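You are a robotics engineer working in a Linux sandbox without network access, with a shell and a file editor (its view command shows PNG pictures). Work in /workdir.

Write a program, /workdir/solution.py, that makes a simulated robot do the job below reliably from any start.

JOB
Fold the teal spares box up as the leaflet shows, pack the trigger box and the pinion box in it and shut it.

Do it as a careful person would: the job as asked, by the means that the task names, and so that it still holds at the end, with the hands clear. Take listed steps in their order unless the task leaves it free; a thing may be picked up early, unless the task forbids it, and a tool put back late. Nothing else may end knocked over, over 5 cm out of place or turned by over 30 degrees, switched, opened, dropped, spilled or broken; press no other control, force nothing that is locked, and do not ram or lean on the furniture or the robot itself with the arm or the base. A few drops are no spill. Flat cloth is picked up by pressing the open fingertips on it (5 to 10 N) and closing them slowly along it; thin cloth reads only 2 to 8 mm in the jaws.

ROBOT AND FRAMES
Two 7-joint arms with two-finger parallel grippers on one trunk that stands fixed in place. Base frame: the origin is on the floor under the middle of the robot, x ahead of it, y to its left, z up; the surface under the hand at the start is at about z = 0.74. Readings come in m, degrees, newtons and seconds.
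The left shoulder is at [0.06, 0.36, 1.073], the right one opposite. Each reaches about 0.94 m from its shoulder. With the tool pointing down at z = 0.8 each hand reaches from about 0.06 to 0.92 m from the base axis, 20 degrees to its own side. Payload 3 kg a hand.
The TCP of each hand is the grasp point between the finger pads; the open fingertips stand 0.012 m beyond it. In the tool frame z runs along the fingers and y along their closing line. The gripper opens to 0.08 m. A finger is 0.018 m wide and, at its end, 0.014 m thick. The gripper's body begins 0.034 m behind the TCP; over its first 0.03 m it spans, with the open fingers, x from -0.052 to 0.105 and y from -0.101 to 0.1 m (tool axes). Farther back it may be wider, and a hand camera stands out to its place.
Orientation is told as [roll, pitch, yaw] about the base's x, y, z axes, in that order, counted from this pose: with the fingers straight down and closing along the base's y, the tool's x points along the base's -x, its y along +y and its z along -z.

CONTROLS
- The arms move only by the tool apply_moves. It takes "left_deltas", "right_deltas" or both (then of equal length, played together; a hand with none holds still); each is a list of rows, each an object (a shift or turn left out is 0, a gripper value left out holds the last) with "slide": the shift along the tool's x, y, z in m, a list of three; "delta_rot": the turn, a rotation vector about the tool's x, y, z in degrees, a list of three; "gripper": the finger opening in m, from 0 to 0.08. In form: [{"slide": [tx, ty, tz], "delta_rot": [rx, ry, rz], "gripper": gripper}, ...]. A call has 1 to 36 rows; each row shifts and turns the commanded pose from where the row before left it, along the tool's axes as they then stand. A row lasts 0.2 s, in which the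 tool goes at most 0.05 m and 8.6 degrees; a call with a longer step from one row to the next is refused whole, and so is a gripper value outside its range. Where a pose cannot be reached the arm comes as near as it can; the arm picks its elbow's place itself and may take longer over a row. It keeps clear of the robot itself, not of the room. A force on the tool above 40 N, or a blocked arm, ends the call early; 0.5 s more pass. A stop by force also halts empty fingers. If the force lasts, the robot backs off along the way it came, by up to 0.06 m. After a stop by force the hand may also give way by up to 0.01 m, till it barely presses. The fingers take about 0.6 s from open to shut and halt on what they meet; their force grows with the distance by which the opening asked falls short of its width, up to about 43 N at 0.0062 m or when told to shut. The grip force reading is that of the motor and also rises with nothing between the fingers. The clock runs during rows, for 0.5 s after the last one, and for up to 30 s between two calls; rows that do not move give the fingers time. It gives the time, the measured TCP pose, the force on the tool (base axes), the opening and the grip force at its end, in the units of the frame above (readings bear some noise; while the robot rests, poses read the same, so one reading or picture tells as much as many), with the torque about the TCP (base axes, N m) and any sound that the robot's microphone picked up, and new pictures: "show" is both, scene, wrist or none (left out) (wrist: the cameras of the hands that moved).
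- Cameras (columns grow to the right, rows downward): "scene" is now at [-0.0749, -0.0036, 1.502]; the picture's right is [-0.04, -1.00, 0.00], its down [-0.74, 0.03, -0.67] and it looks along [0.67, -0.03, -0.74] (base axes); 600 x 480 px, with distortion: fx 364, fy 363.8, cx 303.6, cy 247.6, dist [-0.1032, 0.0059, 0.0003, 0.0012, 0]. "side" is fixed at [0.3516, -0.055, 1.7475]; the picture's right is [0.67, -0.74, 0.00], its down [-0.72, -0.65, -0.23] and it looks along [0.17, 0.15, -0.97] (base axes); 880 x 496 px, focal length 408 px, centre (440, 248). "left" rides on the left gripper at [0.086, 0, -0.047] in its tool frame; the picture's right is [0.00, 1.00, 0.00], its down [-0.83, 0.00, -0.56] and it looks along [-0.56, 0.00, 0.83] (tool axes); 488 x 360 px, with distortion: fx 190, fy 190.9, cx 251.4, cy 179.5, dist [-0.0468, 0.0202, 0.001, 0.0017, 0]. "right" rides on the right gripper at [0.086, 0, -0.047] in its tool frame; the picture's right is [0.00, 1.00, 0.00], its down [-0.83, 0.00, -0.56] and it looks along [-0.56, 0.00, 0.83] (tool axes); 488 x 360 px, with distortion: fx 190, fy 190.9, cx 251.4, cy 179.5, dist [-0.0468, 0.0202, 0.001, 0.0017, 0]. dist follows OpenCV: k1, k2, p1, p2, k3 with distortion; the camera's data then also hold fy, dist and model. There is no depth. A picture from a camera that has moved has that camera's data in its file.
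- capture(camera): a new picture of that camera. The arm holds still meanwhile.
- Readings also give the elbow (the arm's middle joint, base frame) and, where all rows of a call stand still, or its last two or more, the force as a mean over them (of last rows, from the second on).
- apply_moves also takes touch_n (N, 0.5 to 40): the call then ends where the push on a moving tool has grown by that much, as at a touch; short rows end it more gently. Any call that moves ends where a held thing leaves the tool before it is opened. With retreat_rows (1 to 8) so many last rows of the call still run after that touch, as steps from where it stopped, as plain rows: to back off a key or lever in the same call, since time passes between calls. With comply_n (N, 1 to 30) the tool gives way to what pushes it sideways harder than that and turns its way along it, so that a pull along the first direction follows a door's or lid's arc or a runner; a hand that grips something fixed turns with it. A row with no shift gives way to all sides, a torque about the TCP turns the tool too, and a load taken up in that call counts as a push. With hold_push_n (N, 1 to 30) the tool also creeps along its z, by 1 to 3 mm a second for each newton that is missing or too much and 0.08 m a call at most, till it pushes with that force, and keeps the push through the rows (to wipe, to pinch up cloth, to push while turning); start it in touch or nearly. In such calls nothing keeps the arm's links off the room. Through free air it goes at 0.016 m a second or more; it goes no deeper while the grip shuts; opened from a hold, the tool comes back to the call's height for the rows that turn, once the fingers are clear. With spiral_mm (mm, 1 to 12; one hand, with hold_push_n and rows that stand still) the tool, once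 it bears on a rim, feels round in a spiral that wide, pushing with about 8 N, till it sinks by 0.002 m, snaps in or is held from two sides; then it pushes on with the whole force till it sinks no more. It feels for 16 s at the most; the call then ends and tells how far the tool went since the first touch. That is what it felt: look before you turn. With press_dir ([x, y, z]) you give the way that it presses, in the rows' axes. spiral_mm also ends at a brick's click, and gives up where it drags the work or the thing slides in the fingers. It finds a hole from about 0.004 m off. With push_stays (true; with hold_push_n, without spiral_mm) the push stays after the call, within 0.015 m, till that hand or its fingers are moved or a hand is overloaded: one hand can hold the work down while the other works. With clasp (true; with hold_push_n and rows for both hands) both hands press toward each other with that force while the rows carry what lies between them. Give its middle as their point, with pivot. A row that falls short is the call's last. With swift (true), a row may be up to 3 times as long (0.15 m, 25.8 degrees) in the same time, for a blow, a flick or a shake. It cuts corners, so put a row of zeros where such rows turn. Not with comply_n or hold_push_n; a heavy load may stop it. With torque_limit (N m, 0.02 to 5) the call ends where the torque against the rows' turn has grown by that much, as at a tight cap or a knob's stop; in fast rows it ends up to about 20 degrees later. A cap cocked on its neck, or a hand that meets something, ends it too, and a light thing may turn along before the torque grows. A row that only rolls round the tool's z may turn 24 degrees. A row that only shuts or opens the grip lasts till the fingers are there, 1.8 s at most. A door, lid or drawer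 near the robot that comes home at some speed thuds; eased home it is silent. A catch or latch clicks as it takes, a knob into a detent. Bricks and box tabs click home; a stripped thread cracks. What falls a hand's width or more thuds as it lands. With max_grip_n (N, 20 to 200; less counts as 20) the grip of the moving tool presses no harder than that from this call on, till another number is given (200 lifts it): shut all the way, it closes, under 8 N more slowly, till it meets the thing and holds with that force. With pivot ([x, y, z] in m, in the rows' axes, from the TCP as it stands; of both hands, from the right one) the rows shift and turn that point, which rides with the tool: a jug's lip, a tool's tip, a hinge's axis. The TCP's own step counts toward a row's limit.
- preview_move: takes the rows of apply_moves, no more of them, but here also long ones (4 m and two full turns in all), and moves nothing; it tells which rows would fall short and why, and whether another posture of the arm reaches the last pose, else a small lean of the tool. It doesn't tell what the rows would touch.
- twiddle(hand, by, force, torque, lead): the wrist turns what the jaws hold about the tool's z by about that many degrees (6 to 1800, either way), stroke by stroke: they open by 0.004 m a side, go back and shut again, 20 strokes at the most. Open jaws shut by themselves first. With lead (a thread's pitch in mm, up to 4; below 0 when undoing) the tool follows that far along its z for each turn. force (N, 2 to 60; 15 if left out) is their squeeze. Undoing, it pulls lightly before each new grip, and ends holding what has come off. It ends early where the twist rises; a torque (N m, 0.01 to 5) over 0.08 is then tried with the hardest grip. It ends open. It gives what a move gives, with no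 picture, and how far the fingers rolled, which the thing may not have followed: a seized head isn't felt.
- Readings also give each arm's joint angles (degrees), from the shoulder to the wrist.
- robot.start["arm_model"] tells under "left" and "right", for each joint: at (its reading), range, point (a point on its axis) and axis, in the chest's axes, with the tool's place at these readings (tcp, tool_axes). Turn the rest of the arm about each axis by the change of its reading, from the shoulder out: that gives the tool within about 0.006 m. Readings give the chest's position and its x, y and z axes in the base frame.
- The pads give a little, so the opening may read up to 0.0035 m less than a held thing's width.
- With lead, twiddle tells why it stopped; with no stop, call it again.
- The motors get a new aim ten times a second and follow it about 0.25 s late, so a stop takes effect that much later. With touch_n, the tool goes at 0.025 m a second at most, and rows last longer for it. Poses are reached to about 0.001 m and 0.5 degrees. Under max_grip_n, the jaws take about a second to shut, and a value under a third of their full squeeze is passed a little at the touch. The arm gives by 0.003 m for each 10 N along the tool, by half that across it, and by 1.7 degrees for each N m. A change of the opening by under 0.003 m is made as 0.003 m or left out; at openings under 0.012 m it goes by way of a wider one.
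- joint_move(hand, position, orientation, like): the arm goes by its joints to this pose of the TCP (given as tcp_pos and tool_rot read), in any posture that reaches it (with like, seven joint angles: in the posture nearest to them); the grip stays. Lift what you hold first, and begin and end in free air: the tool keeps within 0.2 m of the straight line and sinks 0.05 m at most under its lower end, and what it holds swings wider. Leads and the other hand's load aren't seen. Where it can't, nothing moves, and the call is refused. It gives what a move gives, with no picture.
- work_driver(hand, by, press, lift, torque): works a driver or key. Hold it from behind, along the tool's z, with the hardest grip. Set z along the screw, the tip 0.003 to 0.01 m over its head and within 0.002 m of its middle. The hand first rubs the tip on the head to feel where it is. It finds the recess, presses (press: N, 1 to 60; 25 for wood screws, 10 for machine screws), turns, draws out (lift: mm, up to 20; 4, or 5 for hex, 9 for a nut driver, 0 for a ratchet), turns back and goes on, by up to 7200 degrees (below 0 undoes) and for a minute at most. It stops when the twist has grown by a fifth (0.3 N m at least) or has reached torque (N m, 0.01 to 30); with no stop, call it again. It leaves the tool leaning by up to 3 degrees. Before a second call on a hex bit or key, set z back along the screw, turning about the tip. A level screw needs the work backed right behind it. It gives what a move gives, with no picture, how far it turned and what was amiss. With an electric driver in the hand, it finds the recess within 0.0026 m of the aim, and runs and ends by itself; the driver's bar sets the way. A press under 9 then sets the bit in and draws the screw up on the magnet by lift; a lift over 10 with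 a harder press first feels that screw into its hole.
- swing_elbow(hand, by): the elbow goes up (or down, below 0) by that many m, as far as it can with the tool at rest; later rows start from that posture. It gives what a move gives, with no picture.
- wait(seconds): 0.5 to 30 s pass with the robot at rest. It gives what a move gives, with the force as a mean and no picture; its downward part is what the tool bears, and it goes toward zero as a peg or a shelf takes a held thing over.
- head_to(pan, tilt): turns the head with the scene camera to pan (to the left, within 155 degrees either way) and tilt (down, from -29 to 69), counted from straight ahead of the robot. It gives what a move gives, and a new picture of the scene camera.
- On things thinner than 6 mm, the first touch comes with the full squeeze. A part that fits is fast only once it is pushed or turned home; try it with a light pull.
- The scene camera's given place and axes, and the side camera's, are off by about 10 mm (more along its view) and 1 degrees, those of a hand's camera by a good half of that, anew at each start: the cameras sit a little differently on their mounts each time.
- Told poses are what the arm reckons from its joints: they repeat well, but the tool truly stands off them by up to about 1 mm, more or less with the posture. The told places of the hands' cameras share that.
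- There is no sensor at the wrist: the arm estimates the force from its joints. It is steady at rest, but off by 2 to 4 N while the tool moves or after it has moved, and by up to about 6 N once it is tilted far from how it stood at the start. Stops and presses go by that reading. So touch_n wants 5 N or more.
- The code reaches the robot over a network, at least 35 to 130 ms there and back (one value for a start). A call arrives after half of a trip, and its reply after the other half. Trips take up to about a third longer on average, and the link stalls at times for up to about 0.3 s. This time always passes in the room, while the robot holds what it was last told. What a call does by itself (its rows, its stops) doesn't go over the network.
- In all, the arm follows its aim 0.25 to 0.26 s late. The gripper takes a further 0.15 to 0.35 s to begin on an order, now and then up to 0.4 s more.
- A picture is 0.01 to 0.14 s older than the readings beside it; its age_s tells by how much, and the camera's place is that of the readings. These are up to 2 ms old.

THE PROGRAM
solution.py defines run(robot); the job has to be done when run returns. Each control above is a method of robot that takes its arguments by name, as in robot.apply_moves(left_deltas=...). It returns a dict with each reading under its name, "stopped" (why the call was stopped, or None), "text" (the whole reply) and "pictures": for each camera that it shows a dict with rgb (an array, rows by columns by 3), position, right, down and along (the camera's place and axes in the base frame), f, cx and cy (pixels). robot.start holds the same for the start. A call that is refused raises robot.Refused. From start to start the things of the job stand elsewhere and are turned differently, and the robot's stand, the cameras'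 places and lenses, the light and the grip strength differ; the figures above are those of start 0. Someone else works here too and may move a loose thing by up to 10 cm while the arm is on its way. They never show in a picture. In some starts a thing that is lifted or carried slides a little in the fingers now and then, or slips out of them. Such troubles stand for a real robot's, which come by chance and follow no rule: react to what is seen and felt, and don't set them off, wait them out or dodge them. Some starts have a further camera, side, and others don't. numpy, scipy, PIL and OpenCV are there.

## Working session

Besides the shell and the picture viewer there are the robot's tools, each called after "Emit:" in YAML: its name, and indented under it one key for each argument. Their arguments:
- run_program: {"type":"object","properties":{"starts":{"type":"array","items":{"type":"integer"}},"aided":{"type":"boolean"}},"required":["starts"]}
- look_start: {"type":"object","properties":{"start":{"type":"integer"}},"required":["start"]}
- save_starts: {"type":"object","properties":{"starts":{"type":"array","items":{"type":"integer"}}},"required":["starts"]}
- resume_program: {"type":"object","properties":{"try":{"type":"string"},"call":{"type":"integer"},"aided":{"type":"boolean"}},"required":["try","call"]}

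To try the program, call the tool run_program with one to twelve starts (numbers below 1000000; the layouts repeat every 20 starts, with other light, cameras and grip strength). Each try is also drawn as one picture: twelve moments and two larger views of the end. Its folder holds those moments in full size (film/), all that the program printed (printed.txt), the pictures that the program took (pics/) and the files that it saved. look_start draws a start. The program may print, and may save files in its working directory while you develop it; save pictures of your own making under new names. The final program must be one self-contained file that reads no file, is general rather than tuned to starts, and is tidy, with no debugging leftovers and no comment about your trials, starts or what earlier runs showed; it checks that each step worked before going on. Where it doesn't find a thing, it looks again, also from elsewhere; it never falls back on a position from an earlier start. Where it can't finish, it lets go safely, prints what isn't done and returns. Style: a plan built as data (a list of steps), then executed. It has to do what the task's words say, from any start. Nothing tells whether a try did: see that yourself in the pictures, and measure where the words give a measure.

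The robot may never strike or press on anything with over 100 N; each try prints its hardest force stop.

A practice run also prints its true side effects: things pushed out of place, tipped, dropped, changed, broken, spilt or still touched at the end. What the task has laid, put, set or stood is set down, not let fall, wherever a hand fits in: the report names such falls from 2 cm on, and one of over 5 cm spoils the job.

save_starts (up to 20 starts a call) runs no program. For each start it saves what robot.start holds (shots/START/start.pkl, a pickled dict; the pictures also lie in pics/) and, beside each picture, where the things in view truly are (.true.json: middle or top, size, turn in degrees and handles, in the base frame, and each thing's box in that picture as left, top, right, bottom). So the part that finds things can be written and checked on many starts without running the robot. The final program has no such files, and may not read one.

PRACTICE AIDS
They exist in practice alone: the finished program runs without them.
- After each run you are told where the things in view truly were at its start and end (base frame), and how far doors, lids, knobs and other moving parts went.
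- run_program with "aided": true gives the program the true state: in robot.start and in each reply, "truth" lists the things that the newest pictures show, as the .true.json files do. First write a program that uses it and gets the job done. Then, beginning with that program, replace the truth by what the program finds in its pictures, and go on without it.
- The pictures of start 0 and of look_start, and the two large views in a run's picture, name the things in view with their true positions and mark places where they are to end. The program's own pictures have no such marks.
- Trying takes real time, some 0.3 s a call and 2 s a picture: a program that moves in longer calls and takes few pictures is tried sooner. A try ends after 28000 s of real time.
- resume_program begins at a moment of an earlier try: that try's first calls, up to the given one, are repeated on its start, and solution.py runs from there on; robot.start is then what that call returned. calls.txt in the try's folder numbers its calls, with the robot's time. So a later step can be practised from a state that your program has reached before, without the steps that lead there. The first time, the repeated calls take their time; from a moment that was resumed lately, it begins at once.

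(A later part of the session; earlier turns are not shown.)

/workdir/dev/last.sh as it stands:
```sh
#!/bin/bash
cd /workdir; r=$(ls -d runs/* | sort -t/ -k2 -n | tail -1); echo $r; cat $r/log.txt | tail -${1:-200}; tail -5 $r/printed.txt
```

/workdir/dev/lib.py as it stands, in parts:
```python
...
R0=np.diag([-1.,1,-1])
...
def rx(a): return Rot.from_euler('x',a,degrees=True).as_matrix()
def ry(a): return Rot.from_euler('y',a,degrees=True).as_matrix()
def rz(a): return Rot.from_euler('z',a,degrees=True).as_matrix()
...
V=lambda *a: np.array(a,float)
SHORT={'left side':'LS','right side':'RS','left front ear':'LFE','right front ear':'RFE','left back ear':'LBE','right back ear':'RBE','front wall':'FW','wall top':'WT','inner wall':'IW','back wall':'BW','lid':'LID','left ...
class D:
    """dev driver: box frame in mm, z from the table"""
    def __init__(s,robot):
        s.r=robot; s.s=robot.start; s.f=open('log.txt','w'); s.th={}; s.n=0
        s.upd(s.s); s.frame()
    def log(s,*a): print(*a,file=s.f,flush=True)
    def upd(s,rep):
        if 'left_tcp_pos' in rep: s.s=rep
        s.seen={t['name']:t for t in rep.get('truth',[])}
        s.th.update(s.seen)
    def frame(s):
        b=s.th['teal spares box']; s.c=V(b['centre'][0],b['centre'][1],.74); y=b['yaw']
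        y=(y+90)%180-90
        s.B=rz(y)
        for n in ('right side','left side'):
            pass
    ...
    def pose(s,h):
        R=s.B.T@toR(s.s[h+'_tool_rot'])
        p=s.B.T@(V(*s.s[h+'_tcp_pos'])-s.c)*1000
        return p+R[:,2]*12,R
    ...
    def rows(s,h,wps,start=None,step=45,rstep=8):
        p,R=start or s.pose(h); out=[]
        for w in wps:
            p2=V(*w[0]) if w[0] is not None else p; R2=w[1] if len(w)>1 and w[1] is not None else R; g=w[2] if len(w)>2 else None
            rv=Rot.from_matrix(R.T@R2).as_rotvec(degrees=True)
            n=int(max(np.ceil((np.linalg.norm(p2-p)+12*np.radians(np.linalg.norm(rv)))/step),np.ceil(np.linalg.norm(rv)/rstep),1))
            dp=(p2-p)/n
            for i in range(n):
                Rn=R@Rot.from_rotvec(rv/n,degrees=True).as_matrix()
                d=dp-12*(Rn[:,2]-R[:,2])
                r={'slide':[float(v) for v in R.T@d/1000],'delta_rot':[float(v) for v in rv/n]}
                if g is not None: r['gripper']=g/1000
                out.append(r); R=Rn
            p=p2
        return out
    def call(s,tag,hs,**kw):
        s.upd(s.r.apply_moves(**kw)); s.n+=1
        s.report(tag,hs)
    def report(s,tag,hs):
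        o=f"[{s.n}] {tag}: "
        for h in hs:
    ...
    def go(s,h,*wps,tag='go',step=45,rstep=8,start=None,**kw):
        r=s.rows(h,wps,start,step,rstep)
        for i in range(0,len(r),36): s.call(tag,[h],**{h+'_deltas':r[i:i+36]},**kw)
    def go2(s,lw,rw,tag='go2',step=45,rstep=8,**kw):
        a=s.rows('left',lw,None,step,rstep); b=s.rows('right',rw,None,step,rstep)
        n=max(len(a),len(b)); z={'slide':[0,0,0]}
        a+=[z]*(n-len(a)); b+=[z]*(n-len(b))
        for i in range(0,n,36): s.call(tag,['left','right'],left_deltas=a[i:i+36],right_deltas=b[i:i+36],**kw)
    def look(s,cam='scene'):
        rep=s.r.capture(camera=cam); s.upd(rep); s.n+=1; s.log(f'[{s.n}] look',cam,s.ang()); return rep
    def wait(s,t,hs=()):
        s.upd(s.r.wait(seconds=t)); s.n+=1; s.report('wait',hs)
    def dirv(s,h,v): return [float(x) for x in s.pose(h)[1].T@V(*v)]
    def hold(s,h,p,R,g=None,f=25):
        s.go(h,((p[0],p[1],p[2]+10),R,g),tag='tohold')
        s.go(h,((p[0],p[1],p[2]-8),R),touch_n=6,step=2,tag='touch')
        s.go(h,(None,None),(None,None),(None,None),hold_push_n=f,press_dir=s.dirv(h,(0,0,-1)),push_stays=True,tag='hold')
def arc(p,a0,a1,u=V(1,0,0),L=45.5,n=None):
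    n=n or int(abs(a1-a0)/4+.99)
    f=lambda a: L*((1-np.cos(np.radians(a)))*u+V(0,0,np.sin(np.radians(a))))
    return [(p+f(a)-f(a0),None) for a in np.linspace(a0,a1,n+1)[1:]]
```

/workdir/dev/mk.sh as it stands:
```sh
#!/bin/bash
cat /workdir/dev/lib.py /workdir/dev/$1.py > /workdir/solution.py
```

```bash
/workdir/dev/last.sh
```

```text
runs/007_start13
[1] go2: l (-0.5 149.9 150.4) F(0.4 0.2 0.5) g80.1 r (-150.3 -59.9 199.7) F(0.1 0.1 -0.1) g0.0 box [0. 0. 1.] y1.0 t0 
[2] tohold: l (29.1 49.6 16.3) F(-0.6 0.7 1.0) g80.1 box [0. 0. 1.] y1.0 t0 
[3] touch: l (30.3 49.9 7.8) F(-0.8 0.7 2.1) g80.1 box [0. 0. 1.] y1.0 t0  TOUCH
[4] hold: l (30.6 49.9 7.0) F(-7.5 2.1 23.9) g79.9 box [0. 0. 1.] y1.0 t0 
--- outer
[5] go: r (-154.7 -49.9 6.0) F(-0.9 0.2 0.0) g0.0 box [0. 0. 1.] y1.0 t0 
[6] touch table: r (-155.4 -50.4 0.4) F(-0.1 -0.7 -0.4) g0.0 box [0. 0. 1.] y1.0 t0  TOUCH
[7] touch edge: r (-149.7 -50.3 1.0) F(-0.7 -0.5 -0.5) g0.0 box [ 1. -0.  1.] y1.0 t0  TOUCH
[8] push: r (-148.0 -50.6 1.2) F(-7.0 -1.5 1.6) g0.0 box [ 1. -0.  1.] y1.0 t0 
[9] lift: r (-147.4 -51.0 1.6) F(-4.7 -0.6 -2.2) g0.0 box [ 2. -0.  1.] y1.0 t0 LS1
[10] lift: r (-146.4 -51.3 3.9) F(-8.9 -2.3 -0.7) g0.0 box [ 2. -0.  1.] y1.0 t0 LS4
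[11] lift: r (-145.9 -51.3 6.0) F(-7.3 -2.5 -2.2) g0.0 box [ 3. -0.  1.] y1.0 t0 LS6
[12] lift: r (-145.7 -51.3 8.4) F(-5.3 -2.5 -4.0) g0.0 box [ 3. -0.  1.] y1.0 t0 LS9
[13] lift: r (-145.1 -51.3 10.9) F(-6.9 -2.9 -4.5) g0.0 box [ 3. -0.  1.] y2.0 t0 LS13
[14] off: r (-152.2 -50.5 12.6) F(0.6 0.4 -0.2) g0.0 box [ 3. -0.  1.] y2.0 t0 
[15] wait: box [ 3. -0.  1.] y2.0 t0 
--- pad
[16] go: r (-102.3 -50.1 6.3) F(-1.4 -1.8 -0.3) g79.6 box [ 3. -0.  1.] y2.0 t0 
[17] touch table: r (-101.7 -49.3 2.7) F(-1.2 1.0 0.2) g79.6 box [ 3. -0.  1.] y1.0 t0  TOUCH
[18] touch edge: r (-93.4 -49.2 3.3) F(-0.0 -1.5 0.0) g79.9 box [ 3. -0.  1.] y2.0 t0  TOUCH
[19] push: r (-92.9 -49.3 3.2) F(-8.7 -0.2 1.3) g80.1 box [ 3. -0.  1.] y2.0 t0 
[20] lift: r (-92.4 -49.4 4.1) F(-8.4 -1.1 -0.9) g80.1 box [ 3. -0.  1.] y2.0 t0 LS2
[21] lift: r (-92.4 -49.5 6.2) F(-3.8 -1.3 -1.9) g80.1 box [ 3. -0.  1.] y2.0 t0 LS4
[22] lift: r (-91.9 -50.0 8.4) F(-5.9 -0.5 -2.1) g80.1 box [ 3. -0.  1.] y2.0 t0 LS7
[23] lift: r (-91.5 -50.1 10.3) F(-7.3 -1.7 -3.0) g80.1 box [ 3. -0.  1.] y2.0 t0 LS9
[24] lift: r (-86.4 -49.5 15.4) F(-1.3 -0.3 -0.3) g79.6 box [ 4. -0.  1.] y2.0 t0 
[25] off: r (-95.3 -49.4 14.7) F(-0.7 0.0 -0.5) g79.6 box [ 4. -0.  1.] y2.0 t0 
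[26] wait: box [ 3. -0.  1.] y2.0 t0 
[27] go: l (27.6 76.5 22.2) F(-1.8 2.4 9.0) g80.1 box [2. 3. 2.] y2.0 t0 
[28] tohold: l (31.1 74.5 23.0) F(0.1 0.8 1.7) g80.1 box [4. 1. 1.] y2.0 t0 RW1 STOP row 1 (left hand): the force on the tool passed its limit at 40 N (the readings are from after the stop); the commanded pose is now the measured one
[29] touch: l (31.0 74.8 22.6) F(-1.7 1.4 3.7) g80.1 box [4. 1. 2.] y2.0 t0 RW1 TOUCH
[30] hold: l (32.1 74.4 18.2) F(-4.8 0.8 16.7) g80.1 box [4. 1. 2.] y2.0 t0 RW1
--- side
[31] go: r (-151.3 -49.9 5.9) F(-0.8 -1.5 -0.6) g0.0 box [4. 1. 2.] y2.0 t0 RW1
[32] touch table: r (-152.1 -50.5 0.2) F(0.2 -1.2 -0.4) g0.0 box [4. 1. 2.] y2.0 t0 RW1 TOUCH
[33] touch edge: r (-138.7 -50.2 0.7) F(-0.6 -0.5 0.1) g0.0 box [6. 1. 2.] y2.0 t0 RW1 TOUCH
[34] push: r (-137.2 -50.4 0.6) F(-6.9 -2.1 0.3) g0.0 box [7. 1. 2.] y2.0 t0 RW1
[35] lift: r (-136.4 -50.7 2.3) F(-4.1 -0.2 -1.3) g0.0 box [8. 1. 3.] y2.0 t0 LID1 RW1
[36] lift: r (-134.4 -50.9 4.5) F(-5.8 -3.4 -3.3) g0.0 box [9. 2. 4.] y3.0 t1 LS0 LID1 RW1
[37] lift: r (-133.6 -51.3 7.1) F(-5.7 -3.4 -1.6) g0.0 box [10.  2.  6.] y3.0 t2 LS1 LID2 RW1
[38] lift: r (-132.8 -51.2 8.9) F(-5.4 -2.7 -1.7) g0.0 box [11.  2.  7.] y3.0 t3 LS1 RBE0 LID2 RW1
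[39] lift: r (-132.0 -51.3 11.4) F(-6.8 -2.6 -2.3) g0.0 box [12.  2.  9.] y3.0 t4 LS1 LBE1 RBE1 BW1 LID3 RW1
[40] off: r (-139.6 -49.7 12.4) F(-0.9 -1.2 -0.8) g0.0 box [12.  2.  2.] y3.0 t0 LS1 LBE1 RBE1 RW1
[41] wait: box [12.  2.  2.] y3.0 t0 LS1 LBE1 RBE1 RW1
```

```bash
cd /workdir; cat > dev/e3.py <<'E'
def run(robot):
    d=D(robot)
    RL=rx(-30)@rz(-90)@R0
    RR=rz(90)@R0
    d.go2([((0,150,150),RL,80)],[((-150,-60,200),RR,0)],show='scene')
    d.hold('left',(30,50,7),RL,f=30)
    d.go('right',((-156,-50,6),RR))
    d.go('right',((-156,-50,-5),RR),touch_n=5,step=1,tag='touch table')
    p,_=d.pose('right')
    d.go('right',((p[0]+1,p[1],p[2]),RR),((p[0]+15,p[1],p[2]),RR),touch_n=8,step=2,tag='touch edge')
    p,R=d.pose('right')
    pd=[float(v) for v in R.T@V(1,0,0)]
    d.go('right',(None,None),(None,None),hold_push_n=12,press_dir=pd,push_stays=True,tag='push')
    p,R=d.pose('right')
    d.go('right',*arc(p,0,45,n=8),hold_push_n=12,press_dir=pd,push_stays=True,tag='lift')
    if d.th['teal spares box left side']['now']<20: return
    p,R=d.pose('right')
    d.go('right',(p+V(-25,0,0),RR),tag='back',step=10)
    d.wait(2);d.wait(5)
    d.look()
    for x in (-125,-107,-95,-85,-75,-65):
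        d.go('right',((-160,-50,40),RR),((-160,-50,3),RR),tag='down')
        a=d.th['teal spares box left side']['now']
        w=[((-93-13-45.5*np.cos(np.radians(b))+2,-50,3+45.5*(np.sin(np.radians(b))-np.sin(np.radians(a)))),RR) for b in np.arange(a,55,5)]
        d.go('right',*w,tag='arc')
        d.go('right',((x,-50,25),RR),tag='push',step=8)
        d.go('right',((-160,-50,25),RR),tag='back',step=15)
        d.wait(3)
    d.wait(20)
    d.look('side')
E
dev/mk.sh e3
```

```text
(no output)
```

Emit:
run_program:
  starts: [13]
  aided: true

```text
start 13: the program ran to its end; ended at 16 s after 9 calls; force stops 1, the hardest at 40 N; side effects: spares box is still touched; picture: runs/008_start13/film.png
truly, at the start (base frame, m): teal spares box middle [0.518, 0.062, 0.741], turned 1.0 degrees; trigger box middle [0.41, -0.211, 0.754], turned 143.0 degrees; teal spares box inside top [0.517, 0.064, 0.743], turned 1.0 degrees; pinion box middle [0.589, -0.161, 0.756], turned 9.0 degrees; box leaflet middle [0.805, 0.134, 0.873], turned -84.0 degrees; teal spares box right back ear middle [0.63, 0.168, 0.741], turned to 0.0 degrees (shut 90.0, open 0.0); teal spares box right side middle [0.632, 0.064, 0.741], turned to 0.0 degrees (shut 90.0, open 0.0); teal spares box back wall middle [0.516, 0.166, 0.741], turned to -0.0 degrees (shut 90.0, open 0.0); teal spares box right lid wing middle [0.618, 0.27, 0.741], turned to 0.0 degrees (shut 90.0, open 0.0); teal spares box lid middle [0.514, 0.265, 0.741], turned to 0.0 degrees (shut 90.0, open 0.0); teal spares box inner wall middle [0.52, -0.094, 0.741], turned to 0.0 degrees (shut 90.0, open 0.0); teal spares box right front ear middle [0.633, -0.043, 0.741], turned to -0.0 degrees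 (shut 90.0, open 0.0); teal spares box front wall middle [0.519, -0.042, 0.741], turned to -0.0 degrees (shut 90.0, open 0.0); teal spares box left back ear middle [0.402, 0.163, 0.741], turned to 0.0 degrees (shut 90.0, open 0.0); teal spares box left side middle [0.403, 0.06, 0.741], turned to 0.0 degrees (shut 90.0, open 0.0); teal spares box wall top middle [0.52, -0.068, 0.741], turned to -0.0 degrees (shut 90.0, open 0.0)
truly, at the end (base frame, m): teal spares box middle [0.522, 0.063, 0.741], turned 2.0 degrees; trigger box middle [0.41, -0.211, 0.754], turned 143.0 degrees; teal spares box inside top [0.522, 0.065, 0.743], turned 2.0 degrees; pinion box middle [0.589, -0.161, 0.756], turned 9.0 degrees; teal spares box back wall middle [0.519, 0.167, 0.741], turned to 0.0 degrees (shut 90.0, open 0.0); teal spares box left side middle [0.407, 0.06, 0.742], turned to -0.0 degrees (shut 90.0, open 0.0); teal spares box left front ear middle [0.41, -0.047, 0.742], turned to 0.0 degrees (shut 90.0, open 0.0); teal spares box right back ear middle [0.633, 0.17, 0.742], turned to 0.2 degrees (shut 90.0, open 0.0); teal spares box right side middle [0.636, 0.066, 0.742], turned to 0.2 degrees (shut 90.0, open 0.0); teal spares box front wall middle [0.524, -0.041, 0.742], turned to 0.1 degrees (shut 90.0, open 0.0); teal spares box wall top middle [0.525, -0.067, 0.742], turned to 0.0 degrees (shut 90.0, open 0.0); teal spares box left back ear middle [0.405, 0.164, 0.742], turned to 0.1 degrees (shut 90.0, open 0.0); teal spares box lid middle [0.516, 0.266, 0.742], turned to -0.0 degrees (shut 90.0, open 0.0); teal spares box inner wall middle [0.526, -0.093, 0.742], turned to 0.0 degrees (shut 90.0, open 0.0); teal spares box right lid wing middle [0.62, 0.272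, 0.742], turned to 0.0 degrees (shut 90.0, open 0.0); teal spares box right front ear middle [0.638, -0.041, 0.742], turned to -0.0 degrees (shut 90.0, open 0.0)
truly, parts that move: teal spares box right back ear turns from 90 (shut) to 0 (open) degrees: 0 at the start, 0 to 0.2 on the way, 0.2 at the end; teal spares box right side turns from 90 (shut) to 0 (open) degrees: 0 at the start, 0 to 0.2 on the way, 0.2 at the end; teal spares box back wall turns from 90 (shut) to 0 (open) degrees: -0 at the start, -0 to 0.2 on the way, 0 at the end; teal spares box right lid wing turns from 90 (shut) to 0 (open) degrees: 0 at the start, 0 to 0 on the way, 0 at the end; teal spares box lid turns from 90 (shut) to 0 (open) degrees: 0 at the start, -0.1 to 0 on the way, -0 at the end; teal spares box inner wall turns from 90 (shut) to 0 (open) degrees: 0 at the start, 0 to 0 on the way, 0 at the end; teal spares box right front ear turns from 90 (shut) to 0 (open) degrees: -0 at the start, -0 to -0 on the way, -0 at the end; teal spares box front wall turns from 90 (shut) to 0 (open) degrees: -0 at the start, -0 to 0.1 on the way, 0.1 at the end
```

```bash
/workdir/dev/last.sh
```

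```text
runs/008_start13
[1] go2: l (-0.5 149.9 150.4) F(0.4 0.2 0.5) g80.1 r (-150.3 -59.9 199.7) F(0.1 0.1 -0.1) g0.0 box [0. 0. 1.] y1.0 t0 
[2] tohold: l (29.1 49.6 16.3) F(-0.6 0.7 1.0) g80.1 box [0. 0. 1.] y1.0 t0 
[3] touch: l (30.3 49.9 7.8) F(-0.8 0.7 2.1) g80.1 box [0. 0. 1.] y1.0 t0  TOUCH
[4] hold: l (30.6 49.9 7.0) F(-9.2 2.5 29.2) g79.9 box [0. 0. 1.] y1.0 t0 
[5] go: r (-156.2 -50.3 6.3) F(-0.7 0.6 0.0) g0.0 box [0. 0. 1.] y1.0 t0 
[6] touch table: r (-156.4 -50.0 0.5) F(0.4 -0.2 0.0) g0.0 box [0. 0. 1.] y1.0 t0  TOUCH
[7] touch edge: r (-154.1 -50.3 0.5) F(-1.0 -0.3 -0.9) g0.0 box [0. 0. 1.] y1.0 t0  TOUCH
[8] push: r (-152.0 -50.3 0.6) F(-1.5 -0.2 0.3) g9.9 box [3. 1. 2.] y1.0 t0  STOP row 2 (right hand): the force on the tool passed its limit at 40 N (the readings are from after the stop); the commanded pose is now the measured one
[9] lift: r (-109.6 -49.6 32.4) F(-1.1 0.3 -0.9) g0.0 box [4. 1. 1.] y2.0 t0 
```

```bash
cd /workdir; python3 - <<'E'
s=open('dev/lib.py').read()
s=s.replace("s.upd(s.s); s.frame()","s.upd(s.s); s.frame(); s.cmd={h:s.pose(h) for h in ('left','right')}")
s=s.replace("p,R=start or s.pose(h); out=[]","p,R=start or s.cmd[h]; out=[]")
s=s.replace("""            p=p2
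        return out""","""            p=p2
        s.cmd[h]=(p,R)
        return out""")
s=s.replace("""        s.upd(s.r.apply_moves(**kw)); s.n+=1
""","""        s.upd(s.r.apply_moves(**kw)); s.n+=1
        if s.s['stopped'] or 'hold_push_n' in kw or 'comply_n' in kw:
            for h in hs: s.cmd[h]=s.pose(h)
""")
s=s.replace("""        for i in range(0,len(r),36): s.call(tag,[h],**{h+'_deltas':r[i:i+36]},**kw)""","""        for i in range(0,len(r),36):
            s.call(tag,[h],**{h+'_deltas':r[i:i+36]},**kw)
            if s.s['stopped']: break""")
s=s.replace("    def dirv(","    def a(s,k): return s.th['teal spares box '+{v:k for k,v in SHORT.items()}[k]]['now']\n    def dirv(")
open('dev/lib.py','w').write(s)
E
cat > dev/e3.py <<'E'
def run(robot):
    d=D(robot)
    RL=rx(-30)@rz(-90)@R0
    RR=rz(90)@R0
    d.go2([((0,150,150),RL,80)],[((-150,-60,200),RR,0)],show='scene')
    d.hold('left',(30,50,7),RL,f=30)
    d.go('right',((-154,-50,6),RR))
    d.go('right',((-154,-50,-5),RR),touch_n=5,step=1,tag='touch table')
    p,_=d.pose('right'); z=p[2]
    d.go('right',((p[0],p[1],z+1),RR),((p[0]+15,p[1],z+1),RR),touch_n=6,step=2,tag='touch edge')
    p,R=d.pose('right')
    q=V(p[0]+3.5,p[1],z+.5)
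    d.go('right',((p[0]-1,p[1],z+.5),RR),(q,RR),(q,RR),*arc(q,0,45,n=8),tag='lift')
    if d.a('LS')<20: return
    p,R=d.pose('right')
    d.go('right',(p+V(-25,0,0),RR),tag='back',step=10)
    d.wait(2);d.wait(5)
    d.look()
    for x in (-125,-107,-95,-85,-75,-65):
        d.go('right',((-160,-50,40),RR),((-160,-50,3),RR),tag='down')
        a=d.a('LS')
        w=[((-91.5-13-45.5*np.cos(np.radians(b))+5,-50,3+45.5*(np.sin(np.radians(b))-np.sin(np.radians(a)))),RR) for b in np.arange(a,55,5)]
        d.go('right',*w,tag='arc')
        d.go('right',((x,-50,25),RR),tag='push',step=8)
        d.go('right',((-160,-50,25),RR),tag='back',step=15)
        d.wait(3)
    d.wait(20)
    d.look('side')
E
dev/mk.sh e3
```

```text
(no output)
```

Emit:
run_program:
  starts: [13]
  aided: true

```text
start 13: the program ran to its end; ended at 16 s after 8 calls; force stops 0; side effects: spares box is still touched; picture: runs/009_start13/film.png
truly, at the start (base frame, m): teal spares box middle [0.518, 0.062, 0.741], turned 1.0 degrees; trigger box middle [0.41, -0.211, 0.754], turned 143.0 degrees; teal spares box inside top [0.517, 0.064, 0.743], turned 1.0 degrees; pinion box middle [0.589, -0.161, 0.756], turned 9.0 degrees; box leaflet middle [0.805, 0.134, 0.873], turned -84.0 degrees; teal spares box right back ear middle [0.63, 0.168, 0.741], turned to 0.0 degrees (shut 90.0, open 0.0); teal spares box right side middle [0.632, 0.064, 0.741], turned to 0.0 degrees (shut 90.0, open 0.0); teal spares box back wall middle [0.516, 0.166, 0.741], turned to -0.0 degrees (shut 90.0, open 0.0); teal spares box right lid wing middle [0.618, 0.27, 0.741], turned to 0.0 degrees (shut 90.0, open 0.0); teal spares box lid middle [0.514, 0.265, 0.741], turned to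 0.0 degrees (shut 90.0, open 0.0); teal spares box inner wall middle [0.52, -0.094, 0.741], turned to 0.0 degrees (shut 90.0, open 0.0); teal spares box right front ear middle [0.633, -0.043, 0.741], turned to -0.0 degrees (shut 90.0, open 0.0); teal spares box front wall middle [0.519, -0.042, 0.741], turned to -0.0 degrees (shut 90.0, open 0.0); teal spares box left back ear middle [0.402, 0.163, 0.741], turned to 0.0 degrees (shut 90.0, open 0.0); teal spares box left side middle [0.403, 0.06, 0.741], turned to 0.0 degrees (shut 90.0, open 0.0); teal spares box wall top middle [0.52, -0.068, 0.741], turned to -0.0 degrees (shut 90.0, open 0.0)
truly, at the end (base frame, m): teal spares box middle [0.52, 0.061, 0.741], turned 2.0 degrees; trigger box middle [0.41, -0.211, 0.754], turned 143.0 degrees; teal spares box inside top [0.52, 0.063, 0.743], turned 2.0 degrees; pinion box middle [0.589, -0.161, 0.756], turned 9.0 degrees; teal spares box back wall middle [0.517, 0.166, 0.741], turned to 0.2 degrees (shut 90.0, open 0.0); teal spares box left side middle [0.406, 0.058, 0.742], turned to 0.1 degrees (shut 90.0, open 0.0); teal spares box left front ear middle [0.409, -0.048, 0.742], turned to -0.0 degrees (shut 90.0, open 0.0); teal spares box right back ear middle [0.631, 0.168, 0.742], turned to 0.1 degrees (shut 90.0, open 0.0); teal spares box right side middle [0.634, 0.064, 0.742], turned to 0.1 degrees (shut 90.0, open 0.0); teal spares box lid middle [0.515, 0.265, 0.742], turned to -0.1 degrees (shut 90.0, open 0.0); teal spares box front wall middle [0.523, -0.043, 0.742], turned to -0.0 degrees (shut 90.0, open 0.0); teal spares box left back ear middle [0.403, 0.162, 0.742], turned to 0.1 degrees (shut 90.0, open 0.0); teal spares box wall top middle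 [0.523, -0.069, 0.742], turned to -0.0 degrees (shut 90.0, open 0.0); teal spares box right lid wing middle [0.619, 0.27, 0.742], turned to 0.0 degrees (shut 90.0, open 0.0); teal spares box inner wall middle [0.524, -0.094, 0.742], turned to -0.0 degrees (shut 90.0, open 0.0); teal spares box right front ear middle [0.637, -0.042, 0.742], turned to -0.0 degrees (shut 90.0, open 0.0)
truly, parts that move: teal spares box right back ear turns from 90 (shut) to 0 (open) degrees: 0 at the start, 0 to 0.1 on the way, 0.1 at the end; teal spares box right side turns from 90 (shut) to 0 (open) degrees: 0 at the start, 0 to 0.1 on the way, 0.1 at the end; teal spares box back wall turns from 90 (shut) to 0 (open) degrees: -0 at the start, -0 to 0.2 on the way, 0.2 at the end; teal spares box right lid wing turns from 90 (shut) to 0 (open) degrees: 0 at the start, 0 to 0 on the way, 0 at the end; teal spares box lid turns from 90 (shut) to 0 (open) degrees: 0 at the start, -0.1 to 0 on the way, -0.1 at the end; teal spares box inner wall turns from 90 (shut) to 0 (open) degrees: 0 at the start, 0 to 0 on the way, -0 at the end; teal spares box right front ear turns from 90 (shut) to 0 (open) degrees: -0 at the start, -0 to -0 on the way, -0 at the end; teal spares box front wall turns from 90 (shut) to 0 (open) degrees: -0 at the start, -0 to -0 on the way, -0 at the end
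```

```bash
/workdir/dev/last.sh
```

```text
runs/009_start13
[1] go2: l (-0.5 149.9 150.4) F(0.4 0.2 0.5) g80.1 r (-150.3 -59.9 199.7) F(0.1 0.1 -0.1) g0.0 box [0. 0. 1.] y1.0 t0 
[2] tohold: l (29.3 50.8 16.8) F(-0.7 0.8 1.0) g80.1 box [0. 0. 1.] y1.0 t0 
[3] touch: l (29.3 50.0 7.7) F(-0.5 1.0 2.2) g80.1 box [0. 0. 1.] y1.0 t0  TOUCH
[4] hold: l (29.4 49.9 7.2) F(-8.5 2.4 29.8) g80.1 box [0. 0. 1.] y1.0 t0 
[5] go: r (-154.9 -49.6 6.3) F(-0.6 0.7 0.0) g0.0 box [0. 0. 1.] y1.0 t0 
[6] touch table: r (-155.0 -49.4 0.5) F(-0.0 -0.2 -0.7) g0.0 box [0. 0. 1.] y1.0 t0  TOUCH
[7] touch edge: r (-149.1 -49.8 1.5) F(-0.5 0.1 -0.9) g0.0 box [ 1. -0.  1.] y1.0 t0  TOUCH
[8] lift: r (-132.1 -49.2 32.9) F(-1.0 0.1 -1.4) g0.0 box [ 2. -1.  1.] y2.0 t0 
```

```bash
cd /workdir; cat > dev/e4.py <<'E'
def trial(d,R,g,off,dz,pre,name,zoff=0,amax=20):
    d.log('---',name,dz,pre)
    b=d.B.T@(V(*d.th['teal spares box']['centre'])-d.c)*1000
    x=b[0]-137-off-4
    if np.abs(d.cmd['right'][1]-R).max()>.01: d.go('right',((x-5,0,60),None),((x-5,0,60),R,g),((x,0,6+zoff),R))
    else: d.go('right',((x,0,15),R),((x,0,5+zoff),R))
    d.go('right',((x,0,-5),R),touch_n=5,step=1,tag='touch table')
    p,_=d.pose('right'); z=p[2]
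    d.go('right',((p[0],p[1],z+1),R),((p[0]+15,p[1],z+1),R),touch_n=6,step=2,tag='touch edge')
    p,_=d.pose('right')
    q=V(p[0]+pre,p[1],z+dz)
    d.go('right',((p[0]-1,p[1],z+dz),R),(q,R),tag='pre')
    d.go('right',*arc(q,0,amax/2,n=2),tag='lift')
    d.go('right',*arc(q,0,amax,n=4)[2:],tag='lift')
    p,_=d.pose('right')
    d.go('right',(p+V(-10,0,0),None),tag='off')
def run(robot):
    d=D(robot)
    RL=ry(20)@rz(180)@R0
    RL=ry(20)@R0
    d.go2([((50,0,150),RL,80)],[((-170,-60,200),R0,0)],show='scene')
    d.hold('left',(50,0,6),RL,f=30)
    trial(d,R0,0,9,.5,4,'side')
    trial(d,R0,0,9,.2,6,'side')
    trial(d,ry(-3)@R0,0,9,.3,4,'side lean out',0.5)
    trial(d,ry(3)@R0,0,9,.3,4,'side lean in',0.5)
    trial(d,R0,80,9,.3,4,'side open')
E
dev/mk.sh e4
```

```text
(no output)
```

Emit:
run_program:
  starts: [13]
  aided: true

```text
start 13: the program ran to its end; ended at 52 s after 39 calls; force stops 0; side effects: spares box is still touched; picture: runs/010_start13/film.png
truly, at the start (base frame, m): teal spares box middle [0.518, 0.062, 0.741], turned 1.0 degrees; trigger box middle [0.41, -0.211, 0.754], turned 143.0 degrees; teal spares box inside top [0.517, 0.064, 0.743], turned 1.0 degrees; pinion box middle [0.589, -0.161, 0.756], turned 9.0 degrees; box leaflet middle [0.805, 0.134, 0.873], turned -84.0 degrees; teal spares box right back ear middle [0.63, 0.168, 0.741], turned to 0.0 degrees (shut 90.0, open 0.0); teal spares box right side middle [0.632, 0.064, 0.741], turned to 0.0 degrees (shut 90.0, open 0.0); teal spares box back wall middle [0.516, 0.166, 0.741], turned to -0.0 degrees (shut 90.0, open 0.0); teal spares box right lid wing middle [0.618, 0.27, 0.741], turned to 0.0 degrees (shut 90.0, open 0.0); teal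 spares box lid middle [0.514, 0.265, 0.741], turned to 0.0 degrees (shut 90.0, open 0.0); teal spares box inner wall middle [0.52, -0.094, 0.741], turned to 0.0 degrees (shut 90.0, open 0.0); teal spares box right front ear middle [0.633, -0.043, 0.741], turned to -0.0 degrees (shut 90.0, open 0.0); teal spares box front wall middle [0.519, -0.042, 0.741], turned to -0.0 degrees (shut 90.0, open 0.0); teal spares box left back ear middle [0.402, 0.163, 0.741], turned to 0.0 degrees (shut 90.0, open 0.0); teal spares box left side middle [0.403, 0.06, 0.741], turned to 0.0 degrees (shut 90.0, open 0.0); teal spares box wall top middle [0.52, -0.068, 0.741], turned to -0.0 degrees (shut 90.0, open 0.0)
truly, at the end (base frame, m): teal spares box middle [0.524, 0.06, 0.741], turned 1.0 degrees; trigger box middle [0.41, -0.211, 0.754], turned 143.0 degrees; teal spares box inside top [0.524, 0.062, 0.743], turned 1.0 degrees; pinion box middle [0.589, -0.161, 0.756], turned 9.0 degrees; teal spares box left side middle [0.41, 0.058, 0.743], turned to 2.7 degrees (shut 90.0, open 0.0); teal spares box right side middle [0.638, 0.062, 0.741], turned to 0.1 degrees (shut 90.0, open 0.0); teal spares box left back ear middle [0.408, 0.161, 0.743], turned to 0.1 degrees (shut 90.0, open 0.0); teal spares box left front ear middle [0.412, -0.049, 0.743], turned to 0.0 degrees (shut 90.0, open 0.0); teal spares box front wall middle [0.526, -0.044, 0.742], turned to 0.0 degrees (shut 90.0, open 0.0); teal spares box back wall middle [0.522, 0.164, 0.741], turned to 0.1 degrees (shut 90.0, open 0.0); teal spares box right back ear middle [0.636, 0.166, 0.742], turned to 0.1 degrees (shut 90.0, open 0.0); teal spares box right front ear middle [0.64, -0.045, 0.742], turned to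 0.0 degrees (shut 90.0, open 0.0); teal spares box wall top middle [0.526, -0.07, 0.742], turned to -0.0 degrees (shut 90.0, open 0.0); teal spares box inner wall middle [0.527, -0.096, 0.742], turned to -0.0 degrees (shut 90.0, open 0.0); teal spares box lid middle [0.52, 0.263, 0.742], turned to -0.1 degrees (shut 90.0, open 0.0); teal spares box left lid wing middle [0.416, 0.264, 0.742], turned to -0.0 degrees (shut 90.0, open 0.0)
truly, parts that move: teal spares box right back ear turns from 90 (shut) to 0 (open) degrees: 0 at the start, 0 to 0.1 on the way, 0.1 at the end; teal spares box right side turns from 90 (shut) to 0 (open) degrees: 0 at the start, 0 to 0.1 on the way, 0.1 at the end; teal spares box back wall turns from 90 (shut) to 0 (open) degrees: -0 at the start, -0 to 0.1 on the way, 0.1 at the end; teal spares box right lid wing turns from 90 (shut) to 0 (open) degrees: 0 at the start, 0 to 0 on the way, 0 at the end; teal spares box lid turns from 90 (shut) to 0 (open) degrees: 0 at the start, -0.1 to 0 on the way, -0.1 at the end; teal spares box inner wall turns from 90 (shut) to 0 (open) degrees: 0 at the start, 0 to 0 on the way, -0 at the end; teal spares box right front ear turns from 90 (shut) to 0 (open) degrees: -0 at the start, -0 to -0 on the way, 0 at the end; teal spares box front wall turns from 90 (shut) to 0 (open) degrees: -0 at the start, -0 to -0 on the way, 0 at the end
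```

```bash
/workdir/dev/last.sh
```

```text
runs/010_start13
[1] go2: l (49.2 -0.2 150.0) F(-0.3 -1.2 0.8) g80.1 r (-170.9 -60.0 200.8) F(0.5 -0.9 -0.5) g0.0 box [0. 0. 1.] y1.0 t0 
[2] tohold: l (49.7 0.0 16.8) F(-0.2 -0.2 1.4) g80.1 box [0. 0. 1.] y1.0 t0 
[3] touch: l (50.0 -0.0 6.2) F(-0.8 0.7 1.8) g80.1 box [0. 0. 1.] y1.0 t0  TOUCH
[4] hold: l (50.6 -0.4 5.6) F(-11.3 6.5 29.9) g80.1 box [-0. -1.  1.] y1.0 t0 
--- side 0.5 4
[5] go: r (-151.2 0.7 5.1) F(-1.0 0.7 0.3) g0.0 box [ 1. -1.  1.] y1.0 t0 
[6] touch table: r (-151.6 0.2 0.3) F(0.2 1.2 -0.3) g0.0 box [ 1. -1.  1.] y1.0 t0  TOUCH
[7] touch edge: r (-144.6 0.7 1.7) F(-0.2 -1.3 -0.9) g0.0 box [ 2. -1.  1.] y1.0 t0  TOUCH
[8] pre: r (-143.5 1.0 0.6) F(-6.6 -1.4 0.2) g0.0 box [ 2. -1.  1.] y1.0 t0 
[9] lift: r (-141.9 0.6 6.8) F(-5.3 -0.3 -3.2) g0.0 box [ 3. -2.  1.] y1.0 t0 LS7
[10] lift: r (-137.5 0.6 16.0) F(-0.9 -1.2 -0.3) g0.0 box [ 3. -2.  1.] y1.0 t0 
[11] off: r (-146.9 0.3 15.7) F(0.1 0.4 -1.0) g0.0 box [ 3. -2.  1.] y1.0 t0 
--- side 0.2 6
[12] go: r (-147.1 -0.2 5.1) F(0.1 -1.2 -0.2) g0.0 box [ 3. -2.  1.] y1.0 t0 
[13] touch table: r (-146.8 0.0 0.3) F(-0.9 0.3 0.6) g0.0 box [ 3. -2.  1.] y1.0 t0  TOUCH
[14] touch edge: r (-142.1 -0.2 1.4) F(-0.6 -0.2 -0.9) g0.0 box [ 3. -2.  1.] y1.0 t0  TOUCH
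[15] pre: r (-141.3 0.1 0.3) F(-13.4 -1.6 1.2) g0.0 box [ 4. -2.  1.] y1.0 t0 
[16] lift: r (-140.0 0.0 6.3) F(-10.2 1.0 -2.8) g0.0 box [ 5. -2.  1.] y1.0 t0 LS8
[17] lift: r (-138.5 -0.3 13.3) F(-11.6 -0.9 -1.5) g0.0 box [ 5. -2.  1.] y1.0 t0 LS15
[18] off: r (-147.9 0.1 13.1) F(-1.1 -0.5 -0.8) g0.0 box [ 5. -2.  1.] y1.0 t0 
--- side lean out 0.3 4
[19] go: r (-144.8 0.2 6.5) F(0.5 0.7 -0.6) g0.0 box [ 5. -2.  1.] y1.0 t0 
[20] touch table: r (-145.2 -0.5 0.8) F(0.0 0.1 -0.4) g0.0 box [ 5. -2.  1.] y1.0 t0  TOUCH
[21] touch edge: r (-140.2 0.1 1.7) F(-0.6 0.1 -0.8) g0.0 box [ 5. -2.  1.] y1.0 t0  TOUCH
[22] pre: r (-140.1 -0.2 0.8) F(-9.2 -2.1 1.6) g0.0 box [ 5. -2.  1.] y1.0 t0 
[23] lift: r (-139.4 -0.2 7.6) F(-7.8 -2.0 -2.4) g0.0 box [ 5. -2.  1.] y1.0 t0 LS9
[24] lift: r (-137.8 0.1 14.9) F(-10.4 -0.7 -1.4) g0.0 box [ 5. -2.  1.] y1.0 t0 LS16
[25] off: r (-147.3 -0.3 14.9) F(-0.4 -0.6 -0.1) g0.0 box [ 5. -2.  1.] y1.0 t0 LS1
--- side lean in 0.3 4
[26] go: r (-144.5 -0.3 6.6) F(-0.6 0.2 0.0) g0.0 box [ 5. -2.  1.] y1.0 t0 LS1
[27] touch table: r (-144.9 -0.0 0.8) F(-0.7 -1.1 -0.7) g0.0 box [ 5. -2.  1.] y1.0 t0 LS1 TOUCH
[28] touch edge: r (-140.1 -0.1 1.6) F(0.1 -1.2 -0.5) g0.0 box [ 5. -2.  1.] y1.0 t0 LS1 TOUCH
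[29] pre: r (-139.9 -0.2 0.8) F(-9.0 -1.0 2.8) g0.0 box [ 5. -2.  1.] y1.0 t0 
[30] lift: r (-139.7 -0.3 7.3) F(-8.8 0.5 -1.5) g0.0 box [ 6. -2.  1.] y1.0 t0 LS8
[31] lift: r (-138.0 -0.2 14.5) F(-11.8 -0.9 -2.5) g0.0 box [ 6. -2.  1.] y1.0 t0 LS16
[32] off: r (-147.3 -0.4 15.0) F(-0.4 -1.4 0.1) g0.0 box [ 6. -2.  1.] y1.0 t0 LS1
--- side open 0.3 4
[33] go: r (-143.7 -0.2 6.0) F(0.0 0.6 0.1) g79.6 box [ 6. -2.  1.] y1.0 t0 LS1
[34] touch table: r (-144.6 -0.1 0.5) F(-0.1 -0.6 -0.8) g79.6 box [ 6. -2.  1.] y1.0 t0 LS1 TOUCH
[35] touch edge: r (-139.9 -0.2 1.4) F(-1.2 0.0 -1.5) g79.6 box [ 6. -2.  1.] y1.0 t0 LS1 TOUCH
[36] pre: r (-139.9 0.1 0.4) F(-8.6 -3.6 0.5) g79.6 box [ 6. -2.  1.] y1.0 t0 LS2
[37] lift: r (-139.1 0.0 6.9) F(-9.1 0.2 -1.2) g79.6 box [ 6. -2.  1.] y1.0 t0 LS10
[38] lift: r (-137.4 -0.1 14.0) F(-8.8 0.7 -2.3) g79.6 box [ 6. -2.  1.] y1.0 t0 LS19
[39] off: r (-147.4 0.1 14.7) F(1.0 0.3 -0.9) g79.6 box [ 6. -2.  1.] y1.0 t0 LS3
```

```bash
cd /workdir; cat > dev/e5.py <<'E'
def run(robot):
    d=D(robot)
    R=R0
    d.go('right',((-152,0,1.2),R),((-142,0,1),R))
    q=V(-142,0,1)
    d.go('right',*arc(q,3,50,n=9),tag='lift')
    d.go('right',((-160,0,30),R),tag='back')
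    d.wait(5); d.wait(20)
    for x in (-115,-105,-95,-85,-75):
        a=d.a('LS')
        if a<45: d.go('right',((-160,0,15),R),((-91.5-9-45.5*np.cos(np.radians(a)),0,15),R),((-128,0,26),R),tag='arc',step=8)
        d.go('right',((x,0,25),R),tag='push',step=8)
        d.go('right',((-160,0,25),R),tag='back',step=25)
        d.wait(3)
    d.wait(30)
    d.look('side')
E
dev/mk.sh e5
```

```text
(no output)
```

Emit:
resume_program:
  try: "010_start13"
  call: 39
  aided: true

```text
start 13: the program ran to its end; ended at 155 s after 27 calls; force stops 1, the hardest at 40 N; side effects: spares box is still touched; picture: runs/011_start13/film.png
truly, at the start (base frame, m): teal spares box middle [0.518, 0.062, 0.741], turned 1.0 degrees; trigger box middle [0.41, -0.211, 0.754], turned 143.0 degrees; teal spares box inside top [0.517, 0.064, 0.743], turned 1.0 degrees; pinion box middle [0.589, -0.161, 0.756], turned 9.0 degrees; box leaflet middle [0.805, 0.134, 0.873], turned -84.0 degrees; teal spares box right back ear middle [0.63, 0.168, 0.741], turned to 0.0 degrees (shut 90.0, open 0.0); teal spares box right side middle [0.632, 0.064, 0.741], turned to 0.0 degrees (shut 90.0, open 0.0); teal spares box back wall middle [0.516, 0.166, 0.741], turned to -0.0 degrees (shut 90.0, open 0.0); teal spares box right lid wing middle [0.618, 0.27, 0.741], turned to 0.0 degrees (shut 90.0, open 0.0); teal spares box lid middle [0.514, 0.265, 0.741], turned to 0.0 degrees (shut 90.0, open 0.0); teal spares box inner wall middle [0.52, -0.094, 0.741], turned to 0.0 degrees (shut 90.0, open 0.0); teal spares box right front ear middle [0.633, -0.043, 0.741], turned to -0.0 degrees (shut 90.0, open 0.0); teal spares box front wall middle [0.519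, -0.042, 0.741], turned to -0.0 degrees (shut 90.0, open 0.0); teal spares box left back ear middle [0.402, 0.163, 0.741], turned to 0.0 degrees (shut 90.0, open 0.0); teal spares box left side middle [0.403, 0.06, 0.741], turned to 0.0 degrees (shut 90.0, open 0.0); teal spares box wall top middle [0.52, -0.068, 0.741], turned to -0.0 degrees (shut 90.0, open 0.0)
truly, at the end (base frame, m): teal spares box middle [0.531, 0.06, 0.741], turned 1.0 degrees; trigger box middle [0.41, -0.211, 0.754], turned 143.0 degrees; teal spares box inside top [0.531, 0.062, 0.743], turned 1.0 degrees; pinion box middle [0.589, -0.161, 0.756], turned 9.0 degrees; teal spares box right side middle [0.645, 0.061, 0.742], turned to 1.3 degrees (shut 90.0, open 0.0); teal spares box left side middle [0.418, 0.058, 0.75], turned to 22.4 degrees (shut 90.0, open 0.0); teal spares box back wall middle [0.529, 0.164, 0.741], turned to 0.0 degrees (shut 90.0, open 0.0); teal spares box front wall middle [0.532, -0.044, 0.742], turned to 0.0 degrees (shut 90.0, open 0.0); teal spares box right back ear middle [0.643, 0.165, 0.742], turned to 0.1 degrees (shut 90.0, open 0.0); teal spares box right front ear middle [0.646, -0.045, 0.742], turned to 0.1 degrees (shut 90.0, open 0.0); teal spares box left back ear middle [0.417, 0.162, 0.75], turned to 0.1 degrees (shut 90.0, open 0.0); teal spares box left front ear middle [0.42, -0.049, 0.75], turned to -0.0 degrees (shut 90.0, open 0.0); teal spares box wall top middle [0.533, -0.07, 0.742], turned to -0.0 degrees (shut 90.0, open 0.0); teal spares box inner wall middle [0.533, -0.096, 0.742], turned to -0.0 degrees (shut 90.0, open 0.0); teal spares box lid middle [0.528, 0.263, 0.742], turned to -0.0 degrees (shut 90.0, open 0.0); teal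 spares box right lid wing middle [0.632, 0.267, 0.742], turned to 0.3 degrees (shut 90.0, open 0.0)
truly, parts that move: teal spares box right back ear turns from 90 (shut) to 0 (open) degrees: 0 at the start, 0 to 0.1 on the way, 0.1 at the end; teal spares box right side turns from 90 (shut) to 0 (open) degrees: 0 at the start, 0 to 1.6 on the way, 1.3 at the end; teal spares box back wall turns from 90 (shut) to 0 (open) degrees: -0 at the start, -0 to 0.5 on the way, 0 at the end; teal spares box right lid wing turns from 90 (shut) to 0 (open) degrees: 0 at the start, 0 to 0.3 on the way, 0.3 at the end; teal spares box lid turns from 90 (shut) to 0 (open) degrees: 0 at the start, -0.1 to 0 on the way, -0 at the end; teal spares box inner wall turns from 90 (shut) to 0 (open) degrees: 0 at the start, 0 to 0 on the way, -0 at the end; teal spares box right front ear turns from 90 (shut) to 0 (open) degrees: -0 at the start, -0 to 0.1 on the way, 0.1 at the end; teal spares box front wall turns from 90 (shut) to 0 (open) degrees: -0 at the start, -0 to 0.1 on the way, 0 at the end
```

```bash
/workdir/dev/last.sh
```

```text
runs/011_start13
[1] go: r (-145.3 0.6 0.4) F(-8.6 0.8 1.1) g79.6 box [0. 0. 1.] y1.0 t0 LS1
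[2] lift: r (-129.2 0.4 34.2) F(-12.0 -2.6 6.3) g79.6 box [0. 0. 1.] y1.0 t0 LS52
[3] back: r (-159.4 -1.0 29.7) F(-0.3 -1.2 -1.0) g79.6 box [0. 0. 1.] y1.0 t0 LS21
[4] wait: box [0. 0. 1.] y1.0 t0 LS21
[5] wait: box [0. 0. 1.] y1.0 t0 LS21
[6] arc: r (-134.5 0.3 28.5) F(-18.5 -5.7 10.2) g79.9 box [0. 0. 1.] y1.0 t0 LS41
[7] push: r (-129.6 1.4 28.3) F(-2.1 -1.4 -0.3) g79.6 box [ 7. -0.  4.] y1.0 t2 LS36 RS2 BW0 STOP row 2 (right hand): the force on the tool passed its limit at 40 N (the readings are from after the stop); the commanded pose is now the measured one
[8] back: r (-158.2 0.3 26.4) F(-0.2 -0.4 -0.3) g79.6 box [ 7. -0.  1.] y1.0 t0 LS22 RS1
[9] wait: box [ 7. -0.  1.] y1.0 t0 LS22 RS1
[10] arc: r (-127.1 0.2 27.4) F(-0.8 0.2 -0.3) g79.6 box [ 7. -0.  1.] y1.0 t0 LS22 RS1
[11] push: r (-104.1 -0.0 26.8) F(-0.5 0.3 -1.1) g79.6 box [ 7. -0.  1.] y1.0 t0 LS22 RS1
[12] back: r (-159.2 -0.4 27.2) F(-0.7 0.0 -0.6) g79.6 box [ 7. -0.  1.] y1.0 t0 LS22 RS1
[13] wait: box [ 7. -0.  1.] y1.0 t0 LS22 RS1
[14] arc: r (-127.0 0.1 28.1) F(-0.8 -0.5 -0.2) g79.6 box [ 7. -0.  1.] y1.0 t0 LS22 RS1
[15] push: r (-102.5 0.6 27.3) F(-1.0 -0.6 -0.8) g79.6 box [ 7. -0.  1.] y1.0 t0 LS22 RS1 TXT right hand out of reach, approached as far as the arm can: row 5 (row 5: the arm would meet the other arm; short by 0.007 m and 0.0 degrees)
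[16] back: r (-167.5 0.1 27.0) F(-0.5 -1.0 -0.9) g79.6 box [ 7. -0.  1.] y1.0 t0 LS22 RS1
[17] wait: box [ 7. -0.  1.] y1.0 t0 LS22 RS1
[18] arc: r (-135.4 0.0 28.2) F(-0.7 -0.8 -1.0) g79.6 box [ 7. -0.  1.] y1.0 t0 LS22 RS1
[19] push: r (-102.7 -0.2 27.2) F(-0.6 -0.7 -1.8) g79.6 box [ 7. -0.  1.] y1.0 t0 LS22 RS1 TXT right hand out of reach, approached as far as the arm can: row 6 (row 6: the arm would meet the other arm; short by 0.007 m and 0.0 degrees)
[20] back: r (-176.8 0.1 27.2) F(-0.5 -0.4 -0.4) g79.6 box [ 7. -0.  1.] y1.0 t0 LS22 RS1
[21] wait: box [ 7. -0.  1.] y1.0 t0 LS22 RS1
[22] arc: r (-145.2 0.4 28.4) F(0.1 -0.4 -1.4) g79.6 box [ 7. -0.  1.] y1.0 t0 LS22 RS1
[23] push: r (-102.8 0.2 27.5) F(0.2 -1.2 -0.6) g79.6 box [ 7. -0.  1.] y1.0 t0 LS22 RS1 TXT right hand out of reach, approached as far as the arm can: row 7 (row 7: the arm would meet the other arm; short by 0.008 m and 0.0 degrees)
[24] back: r (-187.5 -0.1 27.8) F(0.1 -0.9 -0.5) g79.6 box [ 7. -0.  1.] y1.0 t0 LS22 RS1
[25] wait: box [ 7. -0.  1.] y1.0 t0 LS22 RS1
[26] wait: box [ 7. -0.  1.] y1.0 t0 LS22 RS1
[27] look side box [ 7. -0.  1.] y1.0 t0 LS22 RS1
```

```bash
cd /workdir; python3 - <<'E'
s=open('dev/lib.py').read()
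s=s.replace("if s.s['stopped'] or 'hold_push_n' in kw","if s.s['stopped'] or 'out of reach' in s.s['text'] or 'hold_push_n' in kw")
s=s.replace("    def dirv(","    def bx(s): return s.B.T@(V(*s.th['teal spares box']['centre'])-s.c)*1000\n    def dirv(")
open('dev/lib.py','w').write(s)
E
cat > dev/e5.py <<'E'
def run(robot):
    d=D(robot)
    RL=rx(-30)@rz(-90)@R0
    R=ry(-2.7)@rz(90)@R0
    d.go2([((0,150,150),RL,40)],[((-110,-60,200),R,80)],show='scene')
    d.hold('left',(30,55,7),RL,f=30)
    d.go('right',((-102,-55,8),R))
    d.go('right',((-102,-55,-5),R),touch_n=5,step=1,tag='touch table')
    p,_=d.pose('right'); z=p[2]
    d.go('right',((p[0],p[1],z+1),R),((p[0]+15,p[1],z+1),R),touch_n=6,step=2,tag='touch edge')
    p,_=d.pose('right')
    q=V(p[0]+5,p[1],z+.3)
    d.go('right',((p[0]-1,p[1],z+.3),R),(q,R),(q,R),*arc(q,0,65,n=11),tag='lift')
    if d.a('LS')<20: return
    R=rz(90)@R0
    # pad face is 40 mm outside the centre
    def P(x,z): return ((d.bx()[0]+x+40,-55,z),R)
    d.go('right',P(-150,35),tag='back')
    def push(a):
        a0=d.a('LS'); w=[]
        if a0<60:
            zt=45.5*np.sin(np.radians(a0))-6
            w=[P(-150,zt)]+[P(-91.5-45.5*np.cos(np.radians(b))+1,45.5*np.sin(np.radians(b))-6) for b in np.linspace(a0,65,6)]
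        else: w=[P(-150,35)]
        for b in np.linspace(80,a,6):
            b=np.radians(b); r=36
            w.append(P(-91.5-r*np.cos(b)-1.5*np.sin(b),1.5+r*np.sin(b)-1.5*np.cos(b)))
        d.go('right',*w,tag=f'push {a}',step=15)
        d.go('right',*w[-2:-6:-1],P(-150,36),tag='back',step=25)
    for a in (90,110,130,150,165,165,175): push(a)
    d.wait(30)
    d.look('side')
E
dev/mk.sh e5
```

```text
(no output)
```

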